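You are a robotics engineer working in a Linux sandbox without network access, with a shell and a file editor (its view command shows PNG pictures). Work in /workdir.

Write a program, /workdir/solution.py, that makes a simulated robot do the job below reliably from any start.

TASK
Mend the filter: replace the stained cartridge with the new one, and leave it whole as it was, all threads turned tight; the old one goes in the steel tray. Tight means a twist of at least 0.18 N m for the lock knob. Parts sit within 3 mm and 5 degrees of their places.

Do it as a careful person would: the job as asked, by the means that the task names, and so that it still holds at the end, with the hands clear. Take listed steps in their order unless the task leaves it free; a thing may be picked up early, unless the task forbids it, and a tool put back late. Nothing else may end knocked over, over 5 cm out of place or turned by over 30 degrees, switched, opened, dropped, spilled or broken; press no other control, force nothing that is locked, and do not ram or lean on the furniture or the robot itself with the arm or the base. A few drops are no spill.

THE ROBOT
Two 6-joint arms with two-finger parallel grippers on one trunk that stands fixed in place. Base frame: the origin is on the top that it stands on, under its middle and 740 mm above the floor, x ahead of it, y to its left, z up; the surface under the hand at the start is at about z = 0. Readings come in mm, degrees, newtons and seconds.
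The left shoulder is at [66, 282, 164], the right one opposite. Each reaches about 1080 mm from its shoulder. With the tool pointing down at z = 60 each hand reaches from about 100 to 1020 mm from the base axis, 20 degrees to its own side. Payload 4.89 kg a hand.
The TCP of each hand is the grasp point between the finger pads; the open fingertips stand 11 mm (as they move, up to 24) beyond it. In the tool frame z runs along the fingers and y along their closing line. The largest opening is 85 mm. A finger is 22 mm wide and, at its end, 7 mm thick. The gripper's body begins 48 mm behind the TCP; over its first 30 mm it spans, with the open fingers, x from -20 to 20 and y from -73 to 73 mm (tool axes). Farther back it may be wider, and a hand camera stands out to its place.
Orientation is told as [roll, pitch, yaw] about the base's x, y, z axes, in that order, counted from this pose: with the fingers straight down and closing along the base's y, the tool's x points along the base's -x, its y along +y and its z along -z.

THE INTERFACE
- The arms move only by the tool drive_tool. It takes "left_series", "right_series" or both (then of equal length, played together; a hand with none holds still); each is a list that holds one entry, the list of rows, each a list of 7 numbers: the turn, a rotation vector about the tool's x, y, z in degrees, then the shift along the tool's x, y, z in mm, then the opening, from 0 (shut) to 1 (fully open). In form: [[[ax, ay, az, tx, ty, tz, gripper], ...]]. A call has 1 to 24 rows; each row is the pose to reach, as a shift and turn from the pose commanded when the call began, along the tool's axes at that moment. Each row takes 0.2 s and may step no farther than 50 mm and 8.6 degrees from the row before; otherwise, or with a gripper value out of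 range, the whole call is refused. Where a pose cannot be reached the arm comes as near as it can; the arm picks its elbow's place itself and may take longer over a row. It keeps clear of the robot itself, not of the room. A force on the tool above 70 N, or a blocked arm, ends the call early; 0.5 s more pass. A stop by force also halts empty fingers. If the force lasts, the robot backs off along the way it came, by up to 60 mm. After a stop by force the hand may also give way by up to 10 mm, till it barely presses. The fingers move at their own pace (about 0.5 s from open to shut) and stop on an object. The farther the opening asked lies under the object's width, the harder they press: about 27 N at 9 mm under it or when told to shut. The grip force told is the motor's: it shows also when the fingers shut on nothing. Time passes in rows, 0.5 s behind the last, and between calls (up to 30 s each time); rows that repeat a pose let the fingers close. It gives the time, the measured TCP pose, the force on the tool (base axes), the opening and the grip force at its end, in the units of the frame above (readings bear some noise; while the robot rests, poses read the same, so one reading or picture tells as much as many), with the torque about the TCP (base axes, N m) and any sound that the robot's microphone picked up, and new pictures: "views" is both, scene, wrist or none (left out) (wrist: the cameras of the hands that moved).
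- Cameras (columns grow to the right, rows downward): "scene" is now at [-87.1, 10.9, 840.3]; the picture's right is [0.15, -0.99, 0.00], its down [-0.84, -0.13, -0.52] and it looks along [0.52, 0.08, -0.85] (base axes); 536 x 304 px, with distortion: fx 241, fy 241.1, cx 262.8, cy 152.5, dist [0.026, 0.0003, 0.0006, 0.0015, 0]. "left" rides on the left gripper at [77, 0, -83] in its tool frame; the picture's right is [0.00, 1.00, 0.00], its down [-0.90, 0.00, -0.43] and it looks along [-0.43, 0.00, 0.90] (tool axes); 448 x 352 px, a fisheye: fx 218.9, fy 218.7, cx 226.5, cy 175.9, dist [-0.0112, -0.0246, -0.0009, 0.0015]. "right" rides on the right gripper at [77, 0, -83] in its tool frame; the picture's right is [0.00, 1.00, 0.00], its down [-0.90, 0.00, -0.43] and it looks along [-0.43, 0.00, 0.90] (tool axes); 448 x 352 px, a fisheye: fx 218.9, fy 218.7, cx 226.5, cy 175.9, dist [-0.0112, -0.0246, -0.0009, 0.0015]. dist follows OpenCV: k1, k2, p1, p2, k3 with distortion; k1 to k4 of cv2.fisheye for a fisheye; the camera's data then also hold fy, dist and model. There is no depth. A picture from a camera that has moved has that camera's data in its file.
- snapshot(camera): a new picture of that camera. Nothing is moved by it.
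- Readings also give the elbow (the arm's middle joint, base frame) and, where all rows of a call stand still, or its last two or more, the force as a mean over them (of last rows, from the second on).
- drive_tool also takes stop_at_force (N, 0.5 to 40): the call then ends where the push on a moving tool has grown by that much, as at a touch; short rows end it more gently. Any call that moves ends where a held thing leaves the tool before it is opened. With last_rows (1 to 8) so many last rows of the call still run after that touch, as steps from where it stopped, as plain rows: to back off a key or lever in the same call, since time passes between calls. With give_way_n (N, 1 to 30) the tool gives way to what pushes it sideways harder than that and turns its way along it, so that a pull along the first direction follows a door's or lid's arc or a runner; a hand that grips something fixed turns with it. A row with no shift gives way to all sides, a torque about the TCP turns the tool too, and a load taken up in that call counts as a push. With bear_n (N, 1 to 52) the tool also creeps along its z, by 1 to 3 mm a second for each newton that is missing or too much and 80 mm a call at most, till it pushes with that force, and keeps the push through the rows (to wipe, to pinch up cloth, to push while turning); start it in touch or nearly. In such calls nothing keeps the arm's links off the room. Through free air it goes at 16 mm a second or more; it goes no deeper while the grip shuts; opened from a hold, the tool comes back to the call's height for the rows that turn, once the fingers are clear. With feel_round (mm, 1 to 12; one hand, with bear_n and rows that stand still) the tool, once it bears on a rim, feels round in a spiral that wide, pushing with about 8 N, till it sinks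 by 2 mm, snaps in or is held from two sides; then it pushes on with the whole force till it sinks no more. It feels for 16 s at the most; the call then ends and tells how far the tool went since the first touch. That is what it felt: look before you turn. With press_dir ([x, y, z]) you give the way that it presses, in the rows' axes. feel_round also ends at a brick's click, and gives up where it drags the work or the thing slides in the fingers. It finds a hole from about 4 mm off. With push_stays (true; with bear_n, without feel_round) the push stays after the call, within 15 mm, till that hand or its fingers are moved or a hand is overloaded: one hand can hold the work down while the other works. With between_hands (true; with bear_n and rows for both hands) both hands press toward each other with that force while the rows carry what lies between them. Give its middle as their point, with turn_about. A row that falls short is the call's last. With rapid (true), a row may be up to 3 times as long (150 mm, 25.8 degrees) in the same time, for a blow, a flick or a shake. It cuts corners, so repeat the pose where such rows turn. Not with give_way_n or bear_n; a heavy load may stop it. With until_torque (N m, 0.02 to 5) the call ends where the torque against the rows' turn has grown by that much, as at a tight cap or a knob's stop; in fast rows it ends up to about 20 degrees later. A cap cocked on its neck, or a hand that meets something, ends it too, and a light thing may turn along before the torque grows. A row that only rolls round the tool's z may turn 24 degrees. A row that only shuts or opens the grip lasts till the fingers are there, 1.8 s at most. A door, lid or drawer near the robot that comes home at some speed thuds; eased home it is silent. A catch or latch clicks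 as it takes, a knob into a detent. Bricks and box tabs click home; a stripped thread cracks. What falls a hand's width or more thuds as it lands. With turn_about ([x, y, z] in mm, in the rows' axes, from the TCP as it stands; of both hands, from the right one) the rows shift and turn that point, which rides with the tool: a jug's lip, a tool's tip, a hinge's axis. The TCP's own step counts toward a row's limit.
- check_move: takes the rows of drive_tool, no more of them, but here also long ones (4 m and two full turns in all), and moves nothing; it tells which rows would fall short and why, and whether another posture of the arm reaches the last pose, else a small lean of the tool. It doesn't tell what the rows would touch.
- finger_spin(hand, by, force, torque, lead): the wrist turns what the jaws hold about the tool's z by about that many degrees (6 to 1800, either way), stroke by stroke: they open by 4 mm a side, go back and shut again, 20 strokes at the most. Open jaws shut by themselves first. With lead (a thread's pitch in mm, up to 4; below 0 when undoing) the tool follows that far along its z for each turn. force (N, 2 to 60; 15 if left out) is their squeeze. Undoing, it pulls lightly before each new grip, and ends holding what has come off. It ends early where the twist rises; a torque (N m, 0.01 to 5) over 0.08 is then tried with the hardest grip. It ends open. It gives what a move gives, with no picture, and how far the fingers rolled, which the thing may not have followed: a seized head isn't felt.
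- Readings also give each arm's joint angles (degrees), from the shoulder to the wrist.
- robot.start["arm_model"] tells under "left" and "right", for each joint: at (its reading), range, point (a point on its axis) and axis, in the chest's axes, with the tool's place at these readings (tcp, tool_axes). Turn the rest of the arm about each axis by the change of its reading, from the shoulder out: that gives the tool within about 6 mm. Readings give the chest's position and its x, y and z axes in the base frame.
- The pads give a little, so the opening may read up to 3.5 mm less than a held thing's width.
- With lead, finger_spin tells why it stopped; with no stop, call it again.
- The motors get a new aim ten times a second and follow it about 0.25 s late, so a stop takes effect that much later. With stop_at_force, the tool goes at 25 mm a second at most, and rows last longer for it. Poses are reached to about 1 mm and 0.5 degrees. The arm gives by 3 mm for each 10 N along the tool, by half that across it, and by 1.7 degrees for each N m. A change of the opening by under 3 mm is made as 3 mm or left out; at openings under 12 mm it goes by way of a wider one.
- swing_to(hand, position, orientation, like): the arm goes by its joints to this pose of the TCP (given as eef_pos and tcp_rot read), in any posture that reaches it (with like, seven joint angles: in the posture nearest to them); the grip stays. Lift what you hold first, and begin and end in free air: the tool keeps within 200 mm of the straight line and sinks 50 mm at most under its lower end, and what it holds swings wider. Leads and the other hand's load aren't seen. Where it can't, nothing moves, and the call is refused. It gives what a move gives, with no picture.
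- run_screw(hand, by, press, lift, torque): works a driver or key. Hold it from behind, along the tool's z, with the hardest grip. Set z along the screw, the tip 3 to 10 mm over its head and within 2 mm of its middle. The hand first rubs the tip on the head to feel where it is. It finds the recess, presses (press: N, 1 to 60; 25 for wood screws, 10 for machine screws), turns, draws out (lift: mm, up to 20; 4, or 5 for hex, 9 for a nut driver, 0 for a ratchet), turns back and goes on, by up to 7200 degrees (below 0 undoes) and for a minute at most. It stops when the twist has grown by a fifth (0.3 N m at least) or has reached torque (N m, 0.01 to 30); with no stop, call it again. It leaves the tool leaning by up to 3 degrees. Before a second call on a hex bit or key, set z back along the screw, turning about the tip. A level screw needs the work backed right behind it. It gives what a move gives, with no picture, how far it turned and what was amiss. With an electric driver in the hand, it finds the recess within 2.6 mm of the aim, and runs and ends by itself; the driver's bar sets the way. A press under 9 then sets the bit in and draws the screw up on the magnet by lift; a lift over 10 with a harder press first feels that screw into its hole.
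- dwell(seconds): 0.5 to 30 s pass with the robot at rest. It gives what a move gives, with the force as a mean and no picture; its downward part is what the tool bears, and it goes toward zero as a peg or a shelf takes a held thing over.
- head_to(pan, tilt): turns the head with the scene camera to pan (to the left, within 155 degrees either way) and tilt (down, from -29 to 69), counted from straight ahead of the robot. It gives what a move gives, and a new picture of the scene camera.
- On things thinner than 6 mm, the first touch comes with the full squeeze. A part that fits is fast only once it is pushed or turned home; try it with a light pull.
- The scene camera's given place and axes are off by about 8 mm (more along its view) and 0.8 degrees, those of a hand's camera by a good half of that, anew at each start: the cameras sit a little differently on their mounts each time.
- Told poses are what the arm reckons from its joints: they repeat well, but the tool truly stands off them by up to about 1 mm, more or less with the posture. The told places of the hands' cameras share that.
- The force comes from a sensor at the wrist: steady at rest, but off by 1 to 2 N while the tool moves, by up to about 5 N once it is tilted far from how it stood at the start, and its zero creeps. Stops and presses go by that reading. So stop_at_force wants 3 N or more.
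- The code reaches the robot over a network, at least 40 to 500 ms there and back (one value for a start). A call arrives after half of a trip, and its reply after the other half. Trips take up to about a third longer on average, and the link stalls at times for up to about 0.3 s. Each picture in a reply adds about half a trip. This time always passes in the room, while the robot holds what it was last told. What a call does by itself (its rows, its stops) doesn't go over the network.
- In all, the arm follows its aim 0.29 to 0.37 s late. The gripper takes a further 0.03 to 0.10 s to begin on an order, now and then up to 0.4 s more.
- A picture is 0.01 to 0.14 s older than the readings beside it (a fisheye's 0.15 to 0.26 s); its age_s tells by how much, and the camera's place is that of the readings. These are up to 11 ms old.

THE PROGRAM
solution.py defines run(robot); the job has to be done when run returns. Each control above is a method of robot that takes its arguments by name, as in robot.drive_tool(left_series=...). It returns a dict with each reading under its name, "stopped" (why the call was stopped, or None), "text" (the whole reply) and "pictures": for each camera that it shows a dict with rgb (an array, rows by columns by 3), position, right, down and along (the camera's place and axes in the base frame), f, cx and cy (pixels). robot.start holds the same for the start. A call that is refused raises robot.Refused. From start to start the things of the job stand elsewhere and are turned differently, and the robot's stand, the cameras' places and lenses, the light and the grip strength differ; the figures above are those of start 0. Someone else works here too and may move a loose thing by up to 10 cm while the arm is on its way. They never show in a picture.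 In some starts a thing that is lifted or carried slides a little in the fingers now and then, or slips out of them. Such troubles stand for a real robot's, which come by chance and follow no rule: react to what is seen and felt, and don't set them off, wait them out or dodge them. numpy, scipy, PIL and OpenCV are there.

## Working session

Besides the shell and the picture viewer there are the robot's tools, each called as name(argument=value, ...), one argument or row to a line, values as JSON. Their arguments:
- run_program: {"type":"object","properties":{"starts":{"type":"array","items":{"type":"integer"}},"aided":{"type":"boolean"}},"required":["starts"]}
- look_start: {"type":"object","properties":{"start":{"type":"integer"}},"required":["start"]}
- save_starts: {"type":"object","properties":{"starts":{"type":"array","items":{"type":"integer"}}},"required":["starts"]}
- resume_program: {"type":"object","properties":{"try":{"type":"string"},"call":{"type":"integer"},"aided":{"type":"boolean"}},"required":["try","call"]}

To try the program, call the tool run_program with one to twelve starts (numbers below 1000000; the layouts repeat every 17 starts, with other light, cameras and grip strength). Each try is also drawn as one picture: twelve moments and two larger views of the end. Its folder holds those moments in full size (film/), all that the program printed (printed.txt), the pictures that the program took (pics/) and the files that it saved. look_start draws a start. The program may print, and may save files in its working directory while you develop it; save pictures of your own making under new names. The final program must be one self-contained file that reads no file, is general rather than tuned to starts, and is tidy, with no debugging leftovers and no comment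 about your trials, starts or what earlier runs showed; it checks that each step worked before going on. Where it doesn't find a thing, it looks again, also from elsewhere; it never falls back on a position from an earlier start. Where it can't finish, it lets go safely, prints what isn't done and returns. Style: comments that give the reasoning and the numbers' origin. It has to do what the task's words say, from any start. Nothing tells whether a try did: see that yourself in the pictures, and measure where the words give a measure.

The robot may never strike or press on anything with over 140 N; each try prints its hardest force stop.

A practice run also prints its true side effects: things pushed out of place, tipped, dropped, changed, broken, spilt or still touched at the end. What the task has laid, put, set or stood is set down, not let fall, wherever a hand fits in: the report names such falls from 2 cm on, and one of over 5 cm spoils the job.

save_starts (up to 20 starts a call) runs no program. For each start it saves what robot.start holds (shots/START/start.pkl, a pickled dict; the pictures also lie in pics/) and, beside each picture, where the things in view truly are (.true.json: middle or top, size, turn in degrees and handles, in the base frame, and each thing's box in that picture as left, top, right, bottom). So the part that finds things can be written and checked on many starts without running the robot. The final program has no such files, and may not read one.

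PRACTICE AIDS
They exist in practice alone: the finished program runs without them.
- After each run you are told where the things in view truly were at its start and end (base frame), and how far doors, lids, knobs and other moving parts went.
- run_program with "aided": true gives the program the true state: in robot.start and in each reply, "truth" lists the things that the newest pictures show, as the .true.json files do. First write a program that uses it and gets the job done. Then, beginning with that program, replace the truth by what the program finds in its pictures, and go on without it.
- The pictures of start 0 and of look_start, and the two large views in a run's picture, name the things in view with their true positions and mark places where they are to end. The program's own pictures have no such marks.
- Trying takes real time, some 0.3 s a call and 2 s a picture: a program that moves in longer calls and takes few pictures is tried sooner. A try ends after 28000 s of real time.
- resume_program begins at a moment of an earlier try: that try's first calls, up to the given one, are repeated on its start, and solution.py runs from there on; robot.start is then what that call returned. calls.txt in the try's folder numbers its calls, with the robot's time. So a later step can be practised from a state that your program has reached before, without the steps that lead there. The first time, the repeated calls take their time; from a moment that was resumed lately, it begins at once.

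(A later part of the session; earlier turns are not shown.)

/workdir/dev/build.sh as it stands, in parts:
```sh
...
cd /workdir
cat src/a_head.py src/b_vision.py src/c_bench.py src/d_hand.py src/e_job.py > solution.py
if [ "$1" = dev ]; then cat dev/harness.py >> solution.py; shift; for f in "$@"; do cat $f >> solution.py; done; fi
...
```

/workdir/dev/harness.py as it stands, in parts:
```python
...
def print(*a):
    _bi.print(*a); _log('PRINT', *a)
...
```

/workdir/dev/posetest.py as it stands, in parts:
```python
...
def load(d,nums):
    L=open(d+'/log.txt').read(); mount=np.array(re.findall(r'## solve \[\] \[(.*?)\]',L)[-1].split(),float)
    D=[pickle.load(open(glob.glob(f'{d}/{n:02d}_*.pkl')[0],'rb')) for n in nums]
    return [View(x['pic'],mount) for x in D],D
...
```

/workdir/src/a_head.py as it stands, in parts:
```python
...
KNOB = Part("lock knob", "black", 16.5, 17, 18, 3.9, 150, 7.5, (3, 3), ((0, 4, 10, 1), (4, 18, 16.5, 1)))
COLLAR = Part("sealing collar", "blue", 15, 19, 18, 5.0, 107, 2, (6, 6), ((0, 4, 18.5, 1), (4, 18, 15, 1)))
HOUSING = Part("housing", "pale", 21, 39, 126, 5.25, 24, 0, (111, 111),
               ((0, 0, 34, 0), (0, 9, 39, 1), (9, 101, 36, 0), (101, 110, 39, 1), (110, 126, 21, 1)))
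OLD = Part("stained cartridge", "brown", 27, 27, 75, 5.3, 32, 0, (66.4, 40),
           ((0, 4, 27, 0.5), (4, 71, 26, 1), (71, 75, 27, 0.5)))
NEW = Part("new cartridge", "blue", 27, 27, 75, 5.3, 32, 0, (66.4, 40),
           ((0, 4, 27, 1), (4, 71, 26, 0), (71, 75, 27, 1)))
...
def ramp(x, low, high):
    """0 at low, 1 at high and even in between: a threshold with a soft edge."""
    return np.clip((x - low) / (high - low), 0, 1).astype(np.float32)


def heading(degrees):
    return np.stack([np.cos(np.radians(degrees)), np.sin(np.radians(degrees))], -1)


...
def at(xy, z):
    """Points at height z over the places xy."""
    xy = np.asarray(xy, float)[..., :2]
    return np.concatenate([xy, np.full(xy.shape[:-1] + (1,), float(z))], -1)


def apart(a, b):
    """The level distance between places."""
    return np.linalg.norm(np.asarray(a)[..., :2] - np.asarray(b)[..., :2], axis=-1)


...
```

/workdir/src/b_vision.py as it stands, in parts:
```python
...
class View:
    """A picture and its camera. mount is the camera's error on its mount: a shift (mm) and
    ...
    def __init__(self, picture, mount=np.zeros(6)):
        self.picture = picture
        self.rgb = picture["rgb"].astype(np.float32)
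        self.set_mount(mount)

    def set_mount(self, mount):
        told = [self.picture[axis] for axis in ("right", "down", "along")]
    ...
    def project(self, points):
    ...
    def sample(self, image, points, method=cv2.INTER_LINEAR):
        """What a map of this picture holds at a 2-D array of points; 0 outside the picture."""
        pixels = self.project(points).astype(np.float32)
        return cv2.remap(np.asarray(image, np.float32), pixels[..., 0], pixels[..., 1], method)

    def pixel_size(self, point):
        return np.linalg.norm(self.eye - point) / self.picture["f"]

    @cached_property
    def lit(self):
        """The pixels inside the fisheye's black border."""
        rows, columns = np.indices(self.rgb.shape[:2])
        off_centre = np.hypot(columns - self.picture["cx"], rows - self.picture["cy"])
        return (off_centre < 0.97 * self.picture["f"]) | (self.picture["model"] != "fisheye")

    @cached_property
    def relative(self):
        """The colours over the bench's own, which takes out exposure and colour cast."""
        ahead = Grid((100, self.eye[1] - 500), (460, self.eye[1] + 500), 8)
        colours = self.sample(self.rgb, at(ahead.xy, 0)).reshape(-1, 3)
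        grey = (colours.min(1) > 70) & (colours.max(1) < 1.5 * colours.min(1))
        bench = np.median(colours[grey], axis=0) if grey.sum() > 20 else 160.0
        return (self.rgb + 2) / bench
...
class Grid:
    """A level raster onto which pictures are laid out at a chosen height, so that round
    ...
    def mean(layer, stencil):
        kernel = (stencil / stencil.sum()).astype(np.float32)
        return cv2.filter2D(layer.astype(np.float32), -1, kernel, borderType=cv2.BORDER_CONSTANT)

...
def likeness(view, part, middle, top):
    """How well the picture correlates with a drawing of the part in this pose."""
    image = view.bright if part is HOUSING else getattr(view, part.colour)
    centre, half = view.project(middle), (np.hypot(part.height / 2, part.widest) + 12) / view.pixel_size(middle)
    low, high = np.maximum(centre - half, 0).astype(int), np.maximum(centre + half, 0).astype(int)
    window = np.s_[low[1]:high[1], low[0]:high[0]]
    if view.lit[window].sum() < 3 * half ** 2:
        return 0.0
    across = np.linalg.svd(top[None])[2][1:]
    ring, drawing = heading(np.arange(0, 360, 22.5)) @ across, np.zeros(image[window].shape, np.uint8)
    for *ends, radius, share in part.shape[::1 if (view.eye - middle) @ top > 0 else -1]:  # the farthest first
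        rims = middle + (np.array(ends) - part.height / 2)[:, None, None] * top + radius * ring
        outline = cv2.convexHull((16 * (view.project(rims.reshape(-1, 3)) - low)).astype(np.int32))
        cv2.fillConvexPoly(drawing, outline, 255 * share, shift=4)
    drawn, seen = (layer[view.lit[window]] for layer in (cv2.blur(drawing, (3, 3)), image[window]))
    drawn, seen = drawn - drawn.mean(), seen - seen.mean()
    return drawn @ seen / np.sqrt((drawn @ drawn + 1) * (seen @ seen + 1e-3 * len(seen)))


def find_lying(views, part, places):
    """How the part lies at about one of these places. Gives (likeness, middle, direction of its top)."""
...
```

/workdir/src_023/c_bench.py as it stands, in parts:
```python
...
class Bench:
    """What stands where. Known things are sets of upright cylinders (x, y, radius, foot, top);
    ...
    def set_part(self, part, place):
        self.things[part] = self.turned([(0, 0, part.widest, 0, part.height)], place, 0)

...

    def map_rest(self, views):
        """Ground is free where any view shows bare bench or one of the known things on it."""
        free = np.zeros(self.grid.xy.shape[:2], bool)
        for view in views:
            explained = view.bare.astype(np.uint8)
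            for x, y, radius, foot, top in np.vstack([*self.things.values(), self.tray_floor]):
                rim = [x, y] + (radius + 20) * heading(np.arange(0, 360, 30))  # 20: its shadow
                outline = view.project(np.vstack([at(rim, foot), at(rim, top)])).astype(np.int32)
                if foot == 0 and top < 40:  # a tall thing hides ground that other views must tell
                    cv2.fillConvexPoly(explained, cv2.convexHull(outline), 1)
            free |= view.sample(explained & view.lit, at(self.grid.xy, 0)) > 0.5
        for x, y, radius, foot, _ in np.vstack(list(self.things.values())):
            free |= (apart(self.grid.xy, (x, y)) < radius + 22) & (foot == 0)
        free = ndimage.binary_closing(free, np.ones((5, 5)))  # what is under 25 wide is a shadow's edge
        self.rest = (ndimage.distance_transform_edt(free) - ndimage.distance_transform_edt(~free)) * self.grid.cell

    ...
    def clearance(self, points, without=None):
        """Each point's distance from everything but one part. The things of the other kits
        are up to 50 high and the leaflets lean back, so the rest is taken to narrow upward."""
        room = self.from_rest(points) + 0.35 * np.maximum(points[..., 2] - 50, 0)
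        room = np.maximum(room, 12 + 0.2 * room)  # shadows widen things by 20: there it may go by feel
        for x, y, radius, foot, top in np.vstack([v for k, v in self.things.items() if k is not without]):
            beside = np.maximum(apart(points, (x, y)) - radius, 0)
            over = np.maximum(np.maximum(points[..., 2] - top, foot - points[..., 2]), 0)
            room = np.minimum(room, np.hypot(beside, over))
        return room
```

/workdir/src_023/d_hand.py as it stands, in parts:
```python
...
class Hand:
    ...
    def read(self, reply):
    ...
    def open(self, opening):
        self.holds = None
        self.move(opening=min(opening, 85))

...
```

```bash
cd /workdir && for s in 0 1 2 5 8 11 12; do echo "== $s"; awk '/^DROP/{p=1} p' runs/025_start$s/log.txt | grep -E "find_lying|## search|on_its_head" | sed -e 's/# find_lying \[\[\]//; s/## search \[[a-z ]*\[[^]]*\]\]/SEARCH/; s/  */ /g'| cut -c1-110; done
```

```text
== 0
 housing <368>] -> [0.64 [187.98 332.27 39. ] [0.62 0.78 0. ]]
 housing <25>] -> [0.62 [180.04 322.56 39. ] [-0.67 -0.74 0. ]]
 SEARCH TRUE [177.0, 322.0, 39.0] tilt 90 [[180.04 322.56 39. ] [-0.67 -0.74 0. ]]
 SEARCH TRUE [225.0, 171.0, 63.0] tilt 0 [[224.88 171.2 63. ] None]
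 ## on_its_head [housing] False
 SEARCH TRUE [305.0, -145.0, 9.0] tilt 0 [[ 305.02 -145.08 9. ] None]
 207 recover/stand_up/on_its_head/plan/choose/can_reach every row is in reach
 208 recover/stand_up/on_its_head/travel t=411.3 p=[303.5, -144.1, 240.4] r=[0.0, 0.1, 92.8] F=[-0.7, 0.1, -0.
 209 recover/stand_up/on_its_head/travel t=414.4 p=[305.1, -144.8, 239.8] r=[0.0, 0.0, 3.0] F=[-1.1, -0.1, -0.
 210 recover/stand_up/on_its_head/lower t=423.2 p=[305.1, -144.8, 37.9] r=[0.0, 0.0, 2.9] F=[-0.8, -0.2, 0.8] 
 211 recover/stand_up/on_its_head/grip t=424.5 p=[305.2, -144.8, 38.1] r=[0.0, 0.0, 2.9] F=[-0.8, 0.1, 1.0] M=
 212 recover/stand_up/on_its_head/open t=425.7 p=[305.2, -144.8, 38.0] r=[0.0, 0.0, 2.9] F=[-0.9, 0.0, 0.6] M=
 213 recover/stand_up/on_its_head t=427.4 p=[304.9, -144.9, 240.7] r=[-0.1, 0.0, 2.9] F=[-0.6, -0.1, 0.0] M=-0
 ## on_its_head [sealing collar] False
 SEARCH TRUE [398.0, -182.0, 38.0] tilt 180 [[ 398.28 -180.83 37.5 ] None]
 ## on_its_head [new cartridge] False
== 1
 sealing collar <489>] -> [0.91 [401.61 -50.28 16.82] [ 0.41 -0.87 -0.26]]
 sealing collar <25>] -> [0.66 [403.77 -49.42 16.82] [ 0.43 -0.87 -0.26]]
 SEARCH TRUE [403.0, -49.0, 16.0] tilt 105 [[403.77 -49.42 16.82] [ 0.43 -0.87 -0.26]]
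== 2
 SEARCH TRUE [238.0, -74.0, 9.0] tilt 180 [[237.72 -74.49 9. ] None]
 113 recover/stand_up/on_its_head/plan/choose/can_reach every row is in reach
 114 recover/stand_up/on_its_head/travel t=230.0 p=[235.1, -74.7, 240.3] r=[0.1, -0.1, -89.9] F=[0.1, -0.4, -0
 115 recover/stand_up/on_its_head/travel t=233.2 p=[237.3, -74.3, 239.8] r=[0.1, 0.0, 0.3] F=[-0.1, -0.3, 0.2]
 116 recover/stand_up/on_its_head/lower t=242.1 p=[238.0, -74.1, 39.0] r=[0.1, 0.0, 0.1] F=[0.4, -0.6, 0.8] M=
 117 recover/stand_up/on_its_head/grip t=243.6 p=[238.0, -74.1, 39.1] r=[0.1, 0.0, 0.1] F=[0.3, -0.5, 1.4] M=0
 118 recover/stand_up/on_its_head/open t=244.8 p=[238.0, -74.1, 39.1] r=[0.1, 0.0, 0.1] F=[0.3, -0.4, 0.8] M=0
 119 recover/stand_up/on_its_head t=246.7 p=[237.5, -74.2, 240.2] r=[0.0, -0.1, 0.1] F=[0.0, -0.4, 0.2] M=0.01
 ## on_its_head [lock knob] True
 lock knob <25>] -> [0.86 [271.75 -46.55 16.5 ] [0.64 0.77 0. ]]
 SEARCH TRUE [273.0, -46.0, 16.0] tilt 90 [[271.75 -46.55 16.5 ] [0.64 0.77 0. ]]
 lock knob <25>] -> [0.89 [263.78 -53.68 16.5 ] [-0.19 0.98 0. ]]
 SEARCH TRUE [265.0, -53.0, 16.0] tilt 90 [[263.78 -53.68 16.5 ] [-0.19 0.98 0. ]]
 lock knob <25>] -> [0.00 [252.61 -60.16 16.5 ] [1. 0. 0.]]
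 lock knob <153>] -> [0.81 [258.62 -50.09 16.5 ] [0.97 0.23 0. ]]
 lock knob <25>] -> [0.00 [248.62 -60.09 16.5 ] [1. 0. 0.]]
 lock knob <445>] -> [0.68 [415.8 107.95 16.5 ] [-0.94 -0.35 0. ]]
 lock knob <25>] -> [0.68 [415.21 105.07 16.5 ] [-0.99 -0.11 0. ]]
 SEARCH TRUE [326.0, -65.0, 9.0] tilt 0 [[415.21 105.07 16.5 ] [-0.99 -0.11 0. ]]
== 5
 SEARCH TRUE [134.0, 811.0, 63.0] tilt 0 [[134.08 810.76 63. ] None]
 ## on_its_head [housing] False
 SEARCH TRUE [219.0, 687.0, 42.0] tilt 0 [[218.55 686.86 37.5 ] None]
 ## on_its_head [stained cartridge] False
 new cartridge <408>] -> [0.83 [419.8 379.02 27. ] [0.66 0.75 0. ]]
 new cartridge <25>] -> [0.79 [420.32 378.57 27. ] [0.66 0.75 0. ]]
 SEARCH TRUE [421.0, 379.0, 27.0] tilt 90 [[420.32 378.57 27. ] [0.66 0.75 0. ]]
== 8
 SEARCH TRUE [274.0, 147.0, 63.0] tilt 0 [[274.22 147.06 63. ] None]
 ## on_its_head [housing] False
 new cartridge <567>] -> [0.89 [ 438.03 -145.24 27. ] [-0.2 0.98 0. ]]
 new cartridge <25>] -> [0.88 [ 438.49 -143.32 27. ] [-0.24 0.97 0. ]]
 SEARCH TRUE [438.0, -144.0, 27.0] tilt 90 [[ 438.49 -143.32 27. ] [-0.24 0.97 0. ]]
 new cartridge <399>] -> [0.86 [ 195.98 -137.48 27. ] [0.97 0.26 0. ]]
 new cartridge <25>] -> [0.87 [ 196.44 -137.03 27. ] [0.97 0.25 0. ]]
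 SEARCH TRUE [196.0, -137.0, 27.0] tilt 90 [[ 196.44 -137.03 27. ] [0.97 0.25 0. ]]
 SEARCH TRUE [207.0, -147.0, 38.0] tilt 180 [[ 207.62 -147.93 37.5 ] None]
 ## on_its_head [new cartridge] False
 SEARCH TRUE [339.0, -15.0, 13.0] tilt 13 [[338.27 -17.05 9. ] None]
 347 recover/stand_up/on_its_head/plan/choose/can_reach every row is in reach
 348 recover/stand_up/on_its_head/travel t=728.0 p=[338.0, -16.5, 240.4] r=[-0.4, 0.0, 60.1] F=[0.9, 0.0, 0.0]
 349 recover/stand_up/on_its_head/lower t=736.8 p=[339.1, -17.4, 38.9] r=[-0.4, 0.0, 60.0] F=[0.5, -0.4, 0.6] 
 350 recover/stand_up/on_its_head/grip t=738.3 p=[339.0, -17.4, 38.9] r=[-0.4, 0.0, 60.0] F=[0.6, -0.1, 0.5] M
 351 recover/stand_up/on_its_head/open t=739.4 p=[339.0, -17.4, 38.8] r=[-0.4, 0.0, 60.0] F=[0.6, 0.2, 0.5] M=
 352 recover/stand_up/on_its_head t=741.1 p=[338.5, -16.0, 240.1] r=[-0.5, 0.0, 60.0] F=[0.9, -0.1, 0.2] M=-0.
 ## on_its_head [sealing collar] False
== 11
 new cartridge <25>] -> [0.40 [249.7 -9.35 27. ] [-0.96 0.28 0. ]]
 new cartridge <398>] -> [0.63 [218. 26.72 27. ] [0.05 1. 0. ]]
 new cartridge <25>] -> [0.42 [209.15 31.46 27. ] [-0.17 0.99 0. ]]
 new cartridge <539>] -> [0.00 [214.19 109.16 27. ] [1. 0. 0.]]
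 new cartridge <25>] -> [0.37 [252.22 -1.49 27. ] [-1. 0.02 0. ]]
 new cartridge <424>] -> [0.88 [279.02 -61.87 27. ] [0.36 0.93 0. ]]
 new cartridge <25>] -> [0.44 [277.41 -62.19 27. ] [0.45 0.89 0. ]]
 new cartridge <388>] -> [0.62 [235.13 28.21 27. ] [0.01 1. 0. ]]
 new cartridge <25>] -> [0.44 [211.77 31.52 27. ] [-0.17 0.98 0. ]]
 new cartridge <413>] -> [0.74 [ 245.68 -126.01 27. ] [0.42 0.91 0. ]]
 new cartridge <25>] -> [0.38 [ 242.26 -128.52 27. ] [0.48 0.88 0. ]]
 new cartridge <25>] -> [0.44 [239.31 24.55 27. ] [0.63 0.78 0. ]]
 new cartridge <384>] -> [0.77 [279.59 -63.27 27. ] [0.35 0.94 0. ]]
 new cartridge <25>] -> [0.49 [276.89 -62.39 27. ] [0.43 0.9 0. ]]
 SEARCH TRUE [275.0, -61.0, 27.0] tilt 90 [[276.89 -62.39 27. ] [0.43 0.9 0. ]]
 new cartridge <25>] -> [0.42 [250.22 -9.04 27. ] [-0.96 0.27 0. ]]
 new cartridge <425>] -> [0.81 [ 269.44 -146.71 27. ] [1. 0.02 0. ]]
 new cartridge <25>] -> [0.72 [ 269.43 -144.58 27. ] [1. 0.04 0. ]]
 SEARCH TRUE [269.0, -145.0, 27.0] tilt 90 [[ 269.43 -144.58 27. ] [1. 0.04 0. ]]
 SEARCH TRUE [277.0, -137.0, 38.0] tilt 0 [[ 277.1 -136.93 37.5 ] None]
 ## on_its_head [new cartridge] False
 sealing collar <278>] -> [0.00 [134.19 209.16 16.82] [ 0.97 0. -0.26]]
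 sealing collar <560>] -> [0.00 [214.19 109.16 16.82] [ 0.97 0. -0.26]]
 sealing collar <317>] -> [0.04 [444.32 44.24 16.82] [-0.97 0.02 -0.26]]
 sealing collar <229>] -> [0.00 [ 214.19 -260.84 16.82] [ 0.97 0. -0.26]]
 SEARCH TRUE [129.0, 61.0, 9.0] tilt 180 [[128.97 60.02 9. ] None]
 459 recover/stand_up/on_its_head/plan/choose/can_reach every row is in reach
 460 recover/stand_up/on_its_head/travel t=1187.1 p=[131.2, 57.8, 240.4] r=[0.1, -0.2, -87.1] F=[1.1, 0.5, -0.
 461 recover/stand_up/on_its_head/travel t=1192.3 p=[128.6, 60.1, 239.9] r=[0.0, -0.2, 78.0] F=[0.6, -0.4, -0.
 462 recover/stand_up/on_its_head/lower t=1201.3 p=[128.9, 60.1, 38.2] r=[0.0, -0.2, 77.9] F=[1.5, -0.2, 0.0] 
 463 recover/stand_up/on_its_head/grip t=1203.7 p=[128.5, 60.3, 42.0] r=[0.0, 0.0, 78.0] F=[-1.4, 2.6, 11.2] M
 464 recover/stand_up/on_its_head/open t=1205.7 p=[128.4, 60.4, 42.0] r=[0.0, -0.1, 78.0] F=[1.2, 0.2, -0.1] M
 465 recover/stand_up/on_its_head t=1207.7 p=[128.3, 60.2, 238.6] r=[0.0, 0.0, 78.0] F=[0.6, 0.5, -0.6] M=0.01
 ## on_its_head [sealing collar] False
 SEARCH TRUE [121.0, 61.0, 9.0] tilt 180 [[121.55 60.35 9. ] None]
 530 recover/stand_up/on_its_head/plan/choose/can_reach every row is in reach
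 531 recover/stand_up/on_its_head/travel t=1377.7 p=[121.1, 60.5, 239.1] r=[0.0, 0.0, -87.0] F=[0.7, 0.1, -0.7
 532 recover/stand_up/on_its_head/travel t=1381.5 p=[121.0, 60.4, 239.6] r=[-0.2, 0.1, 168.1] F=[0.7, 0.1, -0.
 533 recover/stand_up/on_its_head/lower t=1390.5 p=[121.4, 60.5, 39.0] r=[-0.2, 0.1, 168.2] F=[0.5, 0.1, -0.2]
 534 recover/stand_up/on_its_head/grip t=1392.5 p=[121.5, 60.0, 41.8] r=[-0.1, 0.1, 168.2] F=[0.6, 1.0, 9.4] M
 535 recover/stand_up/on_its_head/open t=1394.8 p=[121.3, 60.2, 41.6] r=[-0.2, 0.1, 168.2] F=[1.0, 0.1, 0.2] M
 536 recover/stand_up/on_its_head t=1396.8 p=[121.2, 60.2, 240.1] r=[-0.1, 0.2, 168.2] F=[1.0, 0.3, -0.4] M=0.
 ## on_its_head [sealing collar] False
 SEARCH TRUE [122.0, 65.0, 9.0] tilt 180 [[122.55 64.42 9. ] None]
 602 recover/stand_up/on_its_head/plan/choose/can_reach every row is in reach
 603 recover/stand_up/on_its_head/travel t=1570.0 p=[120.8, 64.3, 239.9] r=[0.1, -0.3, -86.9] F=[1.0, -0.2, -0
 604 recover/stand_up/on_its_head/travel t=1573.4 p=[122.3, 64.0, 239.6] r=[0.0, -0.1, -177.1] F=[0.3, 0.1, -0
 605 recover/stand_up/on_its_head/lower t=1582.5 p=[122.8, 64.1, 38.7] r=[0.0, -0.1, -177.0] F=[0.7, 0.2, -0.3
 606 recover/stand_up/on_its_head/grip t=1583.7 p=[122.5, 64.1, 42.2] r=[-0.3, -0.1, -176.9] F=[0.1, -0.1, 1.9
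== 12
 housing <25>] -> [0.24 [440.22 367.75 39. ] [0.68 0.73 0. ]]
 housing <289>] -> [0.55 [430.87 125.12 39. ] [-0.6 -0.8 0. ]]
 housing <25>] -> [0.33 [428.5 129.98 39. ] [-0.51 -0.86 0. ]]
 housing <25>] -> [0.35 [434.5 124.44 39. ] [-0.65 -0.76 0. ]]
 housing <379>] -> [0.59 [481.81 462.18 39. ] [0.25 0.97 0. ]]
 housing <25>] -> [0.39 [480.87 452.4 39. ] [-0.27 -0.96 0. ]]
 housing <25>] -> [0.30 [458.9 366.46 39. ] [0.33 0.94 0. ]]
 housing <278>] -> [0.48 [432.82 17.4 39. ] [-0.71 0.71 0. ]]
 housing <25>] -> [0.26 [444.56 37.72 39. ] [-0.88 0.48 0. ]]
 housing <25>] -> [0.31 [453.27 34.19 39. ] [-0.88 0.48 0. ]]
 housing <328>] -> [0.57 [441.09 87.49 39. ] [-0.74 -0.68 0. ]]
 housing <335>] -> [0.64 [ 113.63 -347.27 39. ] [0.02 1. 0. ]]
 housing <25>] -> [0.25 [336.85 180.99 39. ] [ 0.09 -1. 0. ]]
 housing <265>] -> [0.59 [172.55 232.09 39. ] [0.96 0.27 0. ]]
 housing <25>] -> [0.35 [168.28 229.19 39. ] [0.97 0.24 0. ]]
 housing <25>] -> [0.36 [435.23 121.21 39. ] [-0.58 -0.81 0. ]]
 housing <315>] -> [0.56 [428.79 129.42 39. ] [-0.65 -0.76 0. ]]
 housing <25>] -> [0.33 [423.86 134.51 39. ] [-0.49 -0.87 0. ]]
 housing <25>] -> [0.48 [426. 134.31 39. ] [-0.63 -0.78 0. ]]
 SEARCH TRUE [476.0, 453.0, 39.0] tilt 90 [[426. 134.31 39. ] [-0.63 -0.78 0. ]]
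```

```bash
cd /workdir && grep -n -E "PIC|find_lying" runs/025_start12/log.txt | sed -n 14,40p | cut -c1-120;  awk '/^DROP/{p=1} p' runs/025_start11/log.txt | grep -E "PIC|find_lying" | head -24 | cut -c1-100; awk '/^DROP/{p=1} p' runs/025_start2/log.txt | grep -E "PIC|find_|fit_" | tail -32 | cut -c1-150
```

```text
158:   PIC 14__up-_search-search-close_views new:[279, -79, 38] filter:[476, 453, 39]/tilt90 sealing:[355, 70, 116] lock
164:   PIC 15__up-_search-search-close_views new:[279, -79, 38] filter:[476, 453, 39]/tilt90 lock:[224, 119, 9] stained:
170:   PIC 16__up-_search-search-close_views new:[279, -79, 38] filter:[476, 453, 39]/tilt90 lock:[224, 119, 9] stained:
178:   # find_lying [[] housing <25>] -> [0.24 [440.22 367.75  39.  ] [0.68 0.73 0.  ]]
179:   # find_lying [[] housing <289>] -> [0.55 [430.87 125.12  39.  ] [-0.6 -0.8  0. ]]
185:   PIC 17__up-_search-search-close_views new:[279, -79, 38] filter:[476, 453, 39]/tilt90 sealing:[355, 70, 116] lock
191:   PIC 18__up-_search-search-close_views new:[279, -79, 38] filter:[476, 453, 39]/tilt90 sealing:[355, 70, 116] lock
199:   PIC 19__up-_search-search-close_views new:[279, -79, 38] filter:[476, 453, 39]/tilt90 sealing:[355, 70, 116] lock
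206:   # find_lying [[] housing <25>] -> [0.33 [428.5  129.98  39.  ] [-0.51 -0.86  0.  ]]
210:   PIC 20_ecover-stand_up-_search-search new:[279, -79, 38] filter:[476, 453, 39]/tilt90 sealing:[355, 70, 116] lock
216:   PIC 21__up-_search-search-close_views new:[279, -79, 38] filter:[476, 453, 39]/tilt90 sealing:[355, 70, 116] lock
222:   PIC 22__up-_search-search-close_views new:[279, -79, 38] filter:[476, 453, 39]/tilt90 sealing:[355, 70, 116] lock
228:   PIC 23__up-_search-search-close_views new:[279, -79, 38] filter:[476, 453, 39]/tilt90 sealing:[355, 70, 116] lock
236:   # find_lying [[] housing <25>] -> [0.35 [434.5  124.44  39.  ] [-0.65 -0.76  0.  ]]
237:   # find_lying [[] housing <379>] -> [0.59 [481.81 462.18  39.  ] [0.25 0.97 0.  ]]
243:   PIC 24__up-_search-search-close_views new:[279, -79, 38] filter:[476, 453, 39]/tilt90 lock:[224, 119, 9] stained:
249:   PIC 25__up-_search-search-close_views new:[279, -79, 38] filter:[476, 453, 39]/tilt90 lock:[224, 119, 9] stained:
255:   PIC 26__up-_search-search-close_views new:[279, -79, 38] filter:[476, 453, 39]/tilt90 lock:[224, 119, 9] stained:
262:   # find_lying [[] housing <25>] -> [0.39 [480.87 452.4   39.  ] [-0.27 -0.96  0.  ]]
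266:   PIC 27_ecover-stand_up-_search-search new:[279, -79, 38] filter:[476, 453, 39]/tilt90 sealing:[355, 70, 116] lock
272:   PIC 28__up-_search-search-close_views new:[279, -79, 38] filter:[476, 453, 39]/tilt90 sealing:[355, 70, 116] lock
278:   PIC 29__up-_search-search-close_views new:[279, -79, 38] filter:[476, 453, 39]/tilt90 lock:[224, 119, 9] stained:
284:   PIC 30__up-_search-search-close_views new:[279, -79, 38] filter:[476, 453, 39]/tilt90 lock:[224, 119, 9] stained:
292:   # find_lying [[] housing <25>] -> [0.30 [458.9  366.46  39.  ] [0.33 0.94 0.  ]]
293:   # find_lying [[] housing <278>] -> [0.48 [432.82  17.4   39.  ] [-0.71  0.71  0.  ]]
299:   PIC 31__up-_search-search-close_views new:[279, -79, 38] filter:[476, 453, 39]/tilt90 sealing:[355, 70, 116] lock
305:   PIC 32__up-_search-search-close_views new:[279, -79, 38] filter:[476, 453, 39]/tilt90 sealing:[355, 70, 116] lock
   PIC 26_ecover-stand_up-_search-search new:[275, -61, 27]/tilt90 filter:[205, 154, 63] sealing:[22
   PIC 27__up-_search-search-close_views new:[275, -61, 27]/tilt90 filter:[205, 154, 63] sealing:[22
   PIC 28__up-_search-search-close_views new:[275, -61, 27]/tilt90 filter:[205, 154, 63] sealing:[22
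   PIC 29__up-_search-search-close_views new:[275, -61, 27]/tilt90 filter:[205, 154, 63] sealing:[22
   # find_lying [[] new cartridge <25>] -> [0.40 [249.7   -9.35  27.  ] [-0.96  0.28  0.  ]]
   # find_lying [[] new cartridge <398>] -> [0.63 [218.    26.72  27.  ] [0.05 1.   0.  ]]
   PIC 30__up-_search-search-close_views new:[275, -61, 27]/tilt90 filter:[205, 154, 63] sealing:[22
   PIC 31__up-_search-search-close_views new:[275, -61, 27]/tilt90 filter:[205, 154, 63] sealing:[22
   # find_lying [[] new cartridge <25>] -> [0.42 [209.15  31.46  27.  ] [-0.17  0.99  0.  ]]
   PIC 32_ecover-stand_up-_search-search new:[275, -61, 27]/tilt90 filter:[205, 154, 63] sealing:[22
   # find_lying [[] new cartridge <539>] -> [0.00 [214.19 109.16  27.  ] [1. 0. 0.]]
   PIC 33_ecover-stand_up-_search-search new:[275, -61, 27]/tilt90 filter:[205, 154, 63] sealing:[22
   PIC 34__up-_search-search-close_views new:[275, -61, 27]/tilt90 filter:[205, 154, 63] sealing:[22
   PIC 35__up-_search-search-close_views new:[275, -61, 27]/tilt90 filter:[205, 154, 63] sealing:[22
   PIC 36__up-_search-search-close_views new:[275, -61, 27]/tilt90 filter:[205, 154, 63] sealing:[22
   # find_lying [[] new cartridge <25>] -> [0.37 [252.22  -1.49  27.  ] [-1.    0.02  0.  ]]
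   # find_lying [[] new cartridge <424>] -> [0.88 [279.02 -61.87  27.  ] [0.36 0.93 0.  ]]
   PIC 37__up-_search-search-close_views new:[275, -61, 27]/tilt90 filter:[205, 154, 63] sealing:[22
   PIC 38__up-_search-search-close_views new:[275, -61, 27]/tilt90 filter:[205, 154, 63] sealing:[22
   # find_lying [[] new cartridge <25>] -> [0.44 [277.41 -62.19  27.  ] [0.45 0.89 0.  ]]
   PIC 39_ecover-stand_up-_search-search new:[275, -61, 27]/tilt90 filter:[205, 154, 63] sealing:[22
   # find_lying [[] new cartridge <388>] -> [0.62 [235.13  28.21  27.  ] [0.01 1.   0.  ]]
   PIC 40__up-_search-search-close_views new:[275, -61, 27]/tilt90 filter:[205, 154, 63] sealing:[22
   PIC 41__up-_search-search-close_views new:[275, -61, 27]/tilt90 filter:[205, 154, 63] sealing:[22
   # fit_hole [lock knob [262.91 -43.46] 18] -> None
   # fit_hole [lock knob [261.41 -65.96] 18] -> None
   # find_lying [[] lock knob <25>] -> [0.89 [263.78 -53.68  16.5 ] [-0.19  0.98  0.  ]]
   PIC 24_ecover-stand_up-_search-search new:[379, -68, 38] filter:[355, 70, 87] lock:[265, -49, 9] stained:[355, 70, 70] steel:[409, 236, 14]
   # find_upright [lock knob [183.61 -51.16] 260] -> [[0.70 [262.61 -50.16]] [0.28 [ 220.61 -267.66]] [0.27 [ 291.11 -267.66]]]
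   PIC 25__up-_search-search-close_views new:[379, -68, 38] filter:[355, 70, 87] sealing:[355, 70, 116] lock:[326, -65, 9] stained:[355, 70, 70] steel
   PIC 26__up-_search-search-close_views new:[379, -68, 38] filter:[355, 70, 87] lock:[326, -65, 9] stained:[355, 70, 70] steel:[409, 236, 14]
   PIC 27__up-_search-search-close_views new:[379, -68, 38] filter:[355, 70, 87] lock:[326, -65, 9] stained:[355, 70, 70] steel:[409, 236, 14]
   # find_upright [lock knob [262.61 -50.16] 20 0] -> []
   # fit_hole [lock knob [262.61 -50.16] 18] -> None
   # find_upright [lock knob [262.61 -50.16] 20 0] -> []
   # fit_hole [lock knob [262.61 -50.16] 18] -> None
   # find_upright [lock knob [262.61 -50.16] 20 0] -> []
   # fit_hole [lock knob [262.61 -50.16] 18] -> None
   # find_lying [[] lock knob <25>] -> [0.00 [252.61 -60.16  16.5 ] [1. 0. 0.]]
   # find_lying [[] lock knob <153>] -> [0.81 [258.62 -50.09  16.5 ] [0.97 0.23 0.  ]]
   PIC 28__up-_search-search-close_views new:[379, -68, 38] filter:[355, 70, 87] sealing:[355, 70, 116] lock:[326, -65, 9] stained:[355, 70, 70] steel
   PIC 29__up-_search-search-close_views new:[379, -68, 38] filter:[355, 70, 87] lock:[326, -65, 9] stained:[355, 70, 70] steel:[409, 236, 14]
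   PIC 30__up-_search-search-close_views new:[379, -68, 38] filter:[355, 70, 87] lock:[326, -65, 9] stained:[355, 70, 70] steel:[409, 236, 14]
   # find_upright [lock knob [258.62 -50.09] 20 0] -> []
   # fit_hole [lock knob [258.62 -50.09] 18] -> None
   # find_upright [lock knob [258.62 -50.09] 20 0] -> []
   # fit_hole [lock knob [258.62 -50.09] 18] -> None
   # find_upright [lock knob [258.62 -50.09] 20 0] -> []
   # fit_hole [lock knob [258.62 -50.09] 18] -> None
   # find_lying [[] lock knob <25>] -> [0.00 [248.62 -60.09  16.5 ] [1. 0. 0.]]
   PIC 31_ecover-stand_up-_search-search new:[379, -68, 38] filter:[355, 70, 87] lock:[326, -65, 9] stained:[355, 70, 70] steel:[409, 236, 14]
   # find_upright [lock knob [398.72 293.33] 260] -> [[0.37 [593.22 256.83]] [0.34 [552.72 291.33]] [0.33 [543.72 310.83]] [0.33 [591.72 169.83]]]
   # find_lying [[] lock knob <445>] -> [0.68 [415.8  107.95  16.5 ] [-0.94 -0.35  0.  ]]
   # find_upright [lock knob [415.8  107.95] 20 0] -> []
   # fit_hole [lock knob [415.8  107.95] 18] -> None
   # find_lying [[] lock knob <25>] -> [0.68 [415.21 105.07  16.5 ] [-0.99 -0.11  0.  ]]
```

```bash
cd /workdir && cat > dev/maps.py <<'EOF'
import sys,pickle,numpy as np,re,os
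from PIL import Image
exec(''.join(open(f'/workdir/src/{n}.py').read() for n in ['a_head','b_vision']))
# maps.py out cols map:pkl ...
out,cols=sys.argv[1],int(sys.argv[2]); ims=[]
for a in sys.argv[3:]:
    m,f=a.split(':'); import glob; f=glob.glob(f)[0]; v=View(pickle.load(open(f,'rb'))['pic'])
    ims.append(np.vstack([v.rgb[::-1,::-1],np.dstack([getattr(v,m)[::-1,::-1]*255]*3)]).astype(np.uint8))
Image.fromarray(np.hstack(ims)).save(out)
EOF
python dev/maps.py /tmp/a.png 4 "bright:runs/025_start12/24_*pkl" "bright:runs/025_start12/25_*pkl" "blue:runs/025_start11/37_*pkl" "blue:runs/025_start11/38_*pkl"; grep -n -A8 "PIC 24_" runs/025_start2/log.txt | cut -c1-200
```

```text
291:   PIC 24_ecover-stand_up-_search-search new:[379, -68, 38] filter:[355, 70, 87] lock:[265, -49, 9] stained:[355, 70, 70] steel:[409, 236, 14]
292-   # find_upright [lock knob [183.61 -51.16] 260] -> [[0.70 [262.61 -50.16]] [0.28 [ 220.61 -267.66]] [0.27 [ 291.11 -267.66]]]
293- 205 recover/stand_up/_search/search/close_views/choose/can_reach every row is in reach
294- 206 recover/stand_up/_search/search/close_views/travel t=479.2 p=[262.7, -51.0, 240.1] r=[0.1, 0.1, 0.0] F=[-0.1, -0.6, 0.6] M=0.0 w=85.2   
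295- 207 recover/stand_up/_search/search/close_views/lower t=486.6 p=[262.9, -50.4, 79.0] r=[0.2, 0.1, 0.0] F=[-0.1, -0.5, 1.2] M=-0.01 w=85.2   
296- 208 recover/stand_up/_search/search/close_views/look/picture t=487.6 p=[262.9, -50.3, 79.0] r=[0.2, 0.1, 0.0] F=[-0.2, -0.4, 1.2] M=0.0 w=85.2   
297-   PIC 25__up-_search-search-close_views new:[379, -68, 38] filter:[355, 70, 87] sealing:[355, 70, 116] lock:[326, -65, 9] stained:[355, 70, 70] steel:[409, 236, 14]
298- 209 recover/stand_up/_search/search/close_views/choose/can_reach every row is in reach
299- 210 recover/stand_up/_search/search/close_views/travel t=489.8 p=[262.4, -50.0, 240.7] r=[0.1, 0.0, 0.0] F=[-0.2, -0.4, 0.1] M=-0.03 w=85.2   
```

View /tmp/a.png

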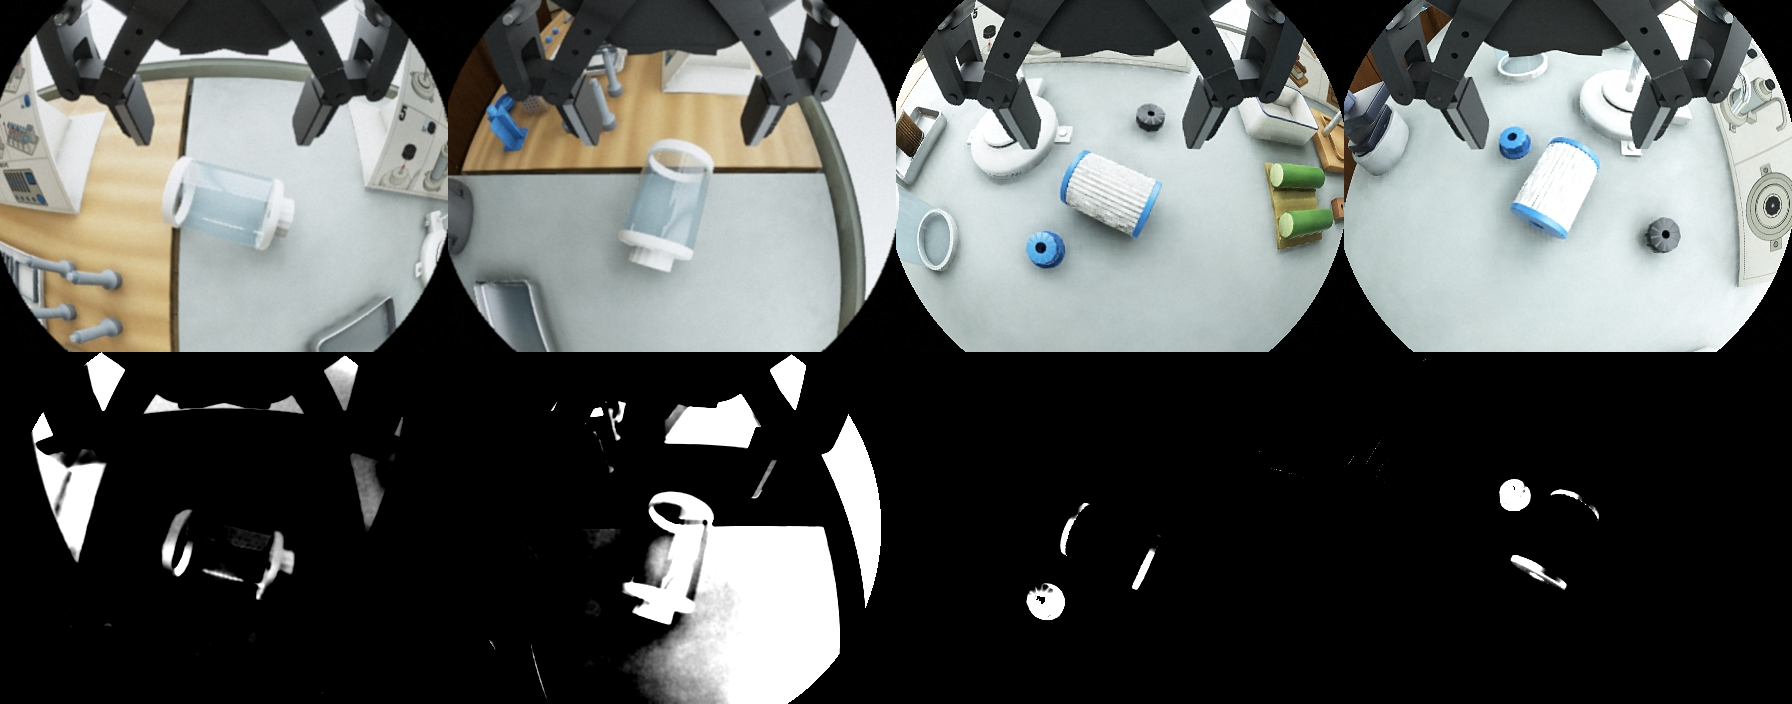

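```bash
cd /workdir && python - <<'EOF'
p='src/b_vision.py'; s=open(p).read()
old=s[s.index('    @cached_property\n    def bright'):s.index('    @cached_property\n    def blue')]
new='''    @cached_property
    def bright(self):
        """Lighter than most of what lies round it."""
        grey = self.rgb.mean(axis=2)
        return ramp(grey / (cv2.medianBlur(grey.astype(np.uint8), 121) + 1.0), 1.04, 1.16) * self.pale

'''
s=s.replace(old,new)
s=s.replace('''        self.set_mount(mount)

    def set_mount''','''        self.known = np.zeros(self.rgb.shape[:2], bool)  # the pixels that show things already accounted for
        self.set_mount(mount)

    def set_mount''')
s=s.replace('''    if view.lit[window].sum() < 3 * half ** 2:
        return 0.0''','''    valid = view.lit[window] & ~view.known[window]
    if valid.sum() < 2 * half ** 2:
        return 0.0''')
s=s.replace("layer[view.lit[window]] for layer","layer[valid] for layer")
s=s.replace('''    def pixel_size(self, point):''','''    def silhouette(self, cylinders, margin):
        """The pixels that upright cylinders (x, y, radius, foot, top) cover, grown by a margin."""
        covered = np.zeros(self.rgb.shape[:2], np.uint8)
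        for x, y, radius, foot, top in cylinders:
            rim = [x, y] + (radius + margin) * heading(np.arange(0, 360, 30))
            outline = self.project(np.vstack([at(rim, foot), at(rim, top)])).astype(np.int32)
            cv2.fillConvexPoly(covered, cv2.convexHull(outline), 1)
        return covered > 0

    def pixel_size(self, point):''')
open(p,'w').write(s)
p='src/c_bench.py'; s=open(p).read()
old=s[s.index('        free = np.zeros(self.grid.xy.shape[:2], bool)'):s.index('        for x, y, radius, foot, _ in np.vstack(list(self.things')]
new='''        known = np.vstack([self.cylinders(), self.tray_floor])
        low = known[(known[:, 3] == 0) & (known[:, 4] < 40)]  # a tall thing hides ground that other views must tell
        free = np.zeros(self.grid.xy.shape[:2], bool)
        for view in views:
            explained = view.bare | view.silhouette(low, 20)  # 20: the shadow
            free |= view.sample(explained & view.lit, at(self.grid.xy, 0)) > 0.5
'''
s=s.replace(old,new)
s=s.replace("in np.vstack(list(self.things.values())):","in self.cylinders():")
s=s.replace("in np.vstack([v for k, v in self.things.items() if k is not without]):","in self.cylinders(without):")
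s=s.replace('''    def map_rest(self''','''    def cylinders(self, without=None):
        return np.vstack([shape for thing, shape in self.things.items() if thing is not without])

    def map_rest(self''')
open(p,'w').write(s)
EOF
cat > dev/lietest.py <<'EOF'
import pickle,glob,numpy as np,re,sys,os,time
from multiprocessing import Pool
exec(''.join(open(f'/workdir/src/{n}.py').read() for n in ['a_head','b_vision','c_bench','d_hand','e_job']))
np.set_printoptions(precision=1,suppress=True)
PARTS={p.name:p for p in (KNOB,COLLAR,HOUSING,OLD,NEW)}
def bench_of(d,truth,part):
    rest,xy,things=pickle.load(open(d+'/bench.pk','rb'))
    b=Bench(xy[0,0]+[330,520],0); b.rest=rest; b.things={'filter':things[0],'tray':things[1]}
    for t in truth:
        for n,p in PARTS.items():
            if t['name'].endswith(n) and p is not part and t['centre'][2]<66 and not t['tilt']: b.set_part(p,np.array(t['centre'][:2]))
    return b
def one(d):
    L=open(d+'/log.txt').read(); mount=np.array(re.findall(r'## solve \[\] \[(.*?)\]',L)[-1].split(),float)
    pend=[]; out=[]
    for l in L.split('\n'):
        m=re.match(r'   PIC (\S+)',l)
        if m:
            if 'close_views' not in m[1]: pend=[]; far=m[1]
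            else: pend.append(m[1])
        m=re.match(r'   # find_lying \[\[\] (.*) <25>\] -> \[(\S+) \[(.*?)\]',l)
        if m:
            part=PARTS[m[1]]; D=[pickle.load(open(f'{d}/{n}.pkl','rb')) for n in (pend or [far])]; pend=[]
            truth=sum([x['truth'] for x in D],[]); b=bench_of(d,truth,part); V=[View(x['pic'],mount) for x in D]
            for v in V: v.known=v.silhouette(b.cylinders(),6)
            c=np.array(m[3].split(),float)[:2]; T=[t for t in truth if t['name'].endswith(part.name)]
            s,mid,top=find_lying(V,part,Grid(c-10,c+11,5).xy.reshape(-1,2))
            true=T and apart(T[0]['centre'],c)<20 and 60<T[0]['tilt']<120
            out.append((bool(true),part.name[:7],d[5:],len(V),m[2],round(s,2),(mid-T[0]['centre']) if true else mid))
    return out
if __name__=='__main__':
    R=sum(Pool(8).map(one,sum([sorted(glob.glob(a)) for a in sys.argv[1:]],[])),[])
    for r in sorted(R,key=lambda r:(r[1],r[0],r[5])):
        if r[0] or r[5]>0.33: print(*r)
EOF
nproc; OMP_NUM_THREADS=1 python dev/lietest.py 'runs/02[45]_*'
```

```text
2
False housing 024_start0 3 0.31 0.36 [427.5 143.9  39. ]
False housing 024_start1 3 0.38 0.36 [337.7 311.   39. ]
False housing 024_start11 2 0.52 0.45 [335.8 281.9  39. ]
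False housing 025_start12 3 0.35 0.48 [172.2 224.8  39. ]
False housing 024_start0 3 0.41 0.55 [362.9 170.2  39. ]
True housing 025_start12 3 0.39 0.55 [ 3.5 -1.5  0. ]
True housing 025_start0 3 0.62 0.62 [0.8 0.1 0. ]
False lock kn 024_start8 1 0.60 0.61 [ 231.5 -269.1   16.5]
True lock kn 025_start2 3 0.86 0.86 [-1.3 -0.7  0.5]
True lock kn 025_start2 3 0.89 0.89 [-1.2 -0.7  0.5]
False new car 025_start11 3 0.38 0.39 [ 242.3 -128.5   27. ]
False new car 025_start11 2 0.44 0.64 [297.7   7.7  27. ]
True new car 025_start11 2 0.44 0.65 [ 1.9 -0.6  0. ]
True new car 025_start11 3 0.49 0.68 [ 1.3 -1.   0. ]
True new car 025_start11 3 0.72 0.72 [0.4 0.8 0. ]
True new car 024_start4 1 0.77 0.77 [0.4 1.9 0. ]
True new car 025_start5 2 0.79 0.79 [-0.4 -0.9  0. ]
True new car 025_start8 3 0.87 0.87 [ 0.4 -0.1  0. ]
True new car 025_start8 3 0.88 0.88 [0.7 0.6 0. ]
True sealing 025_start1 2 0.66 0.46 [-0.1 -1.1  0.8]
False stained 024_start5 3 0.45 0.46 [102.  993.5  27. ]
False stained 024_start2 1 0.52 0.52 [281.4 532.2  27. ]
```

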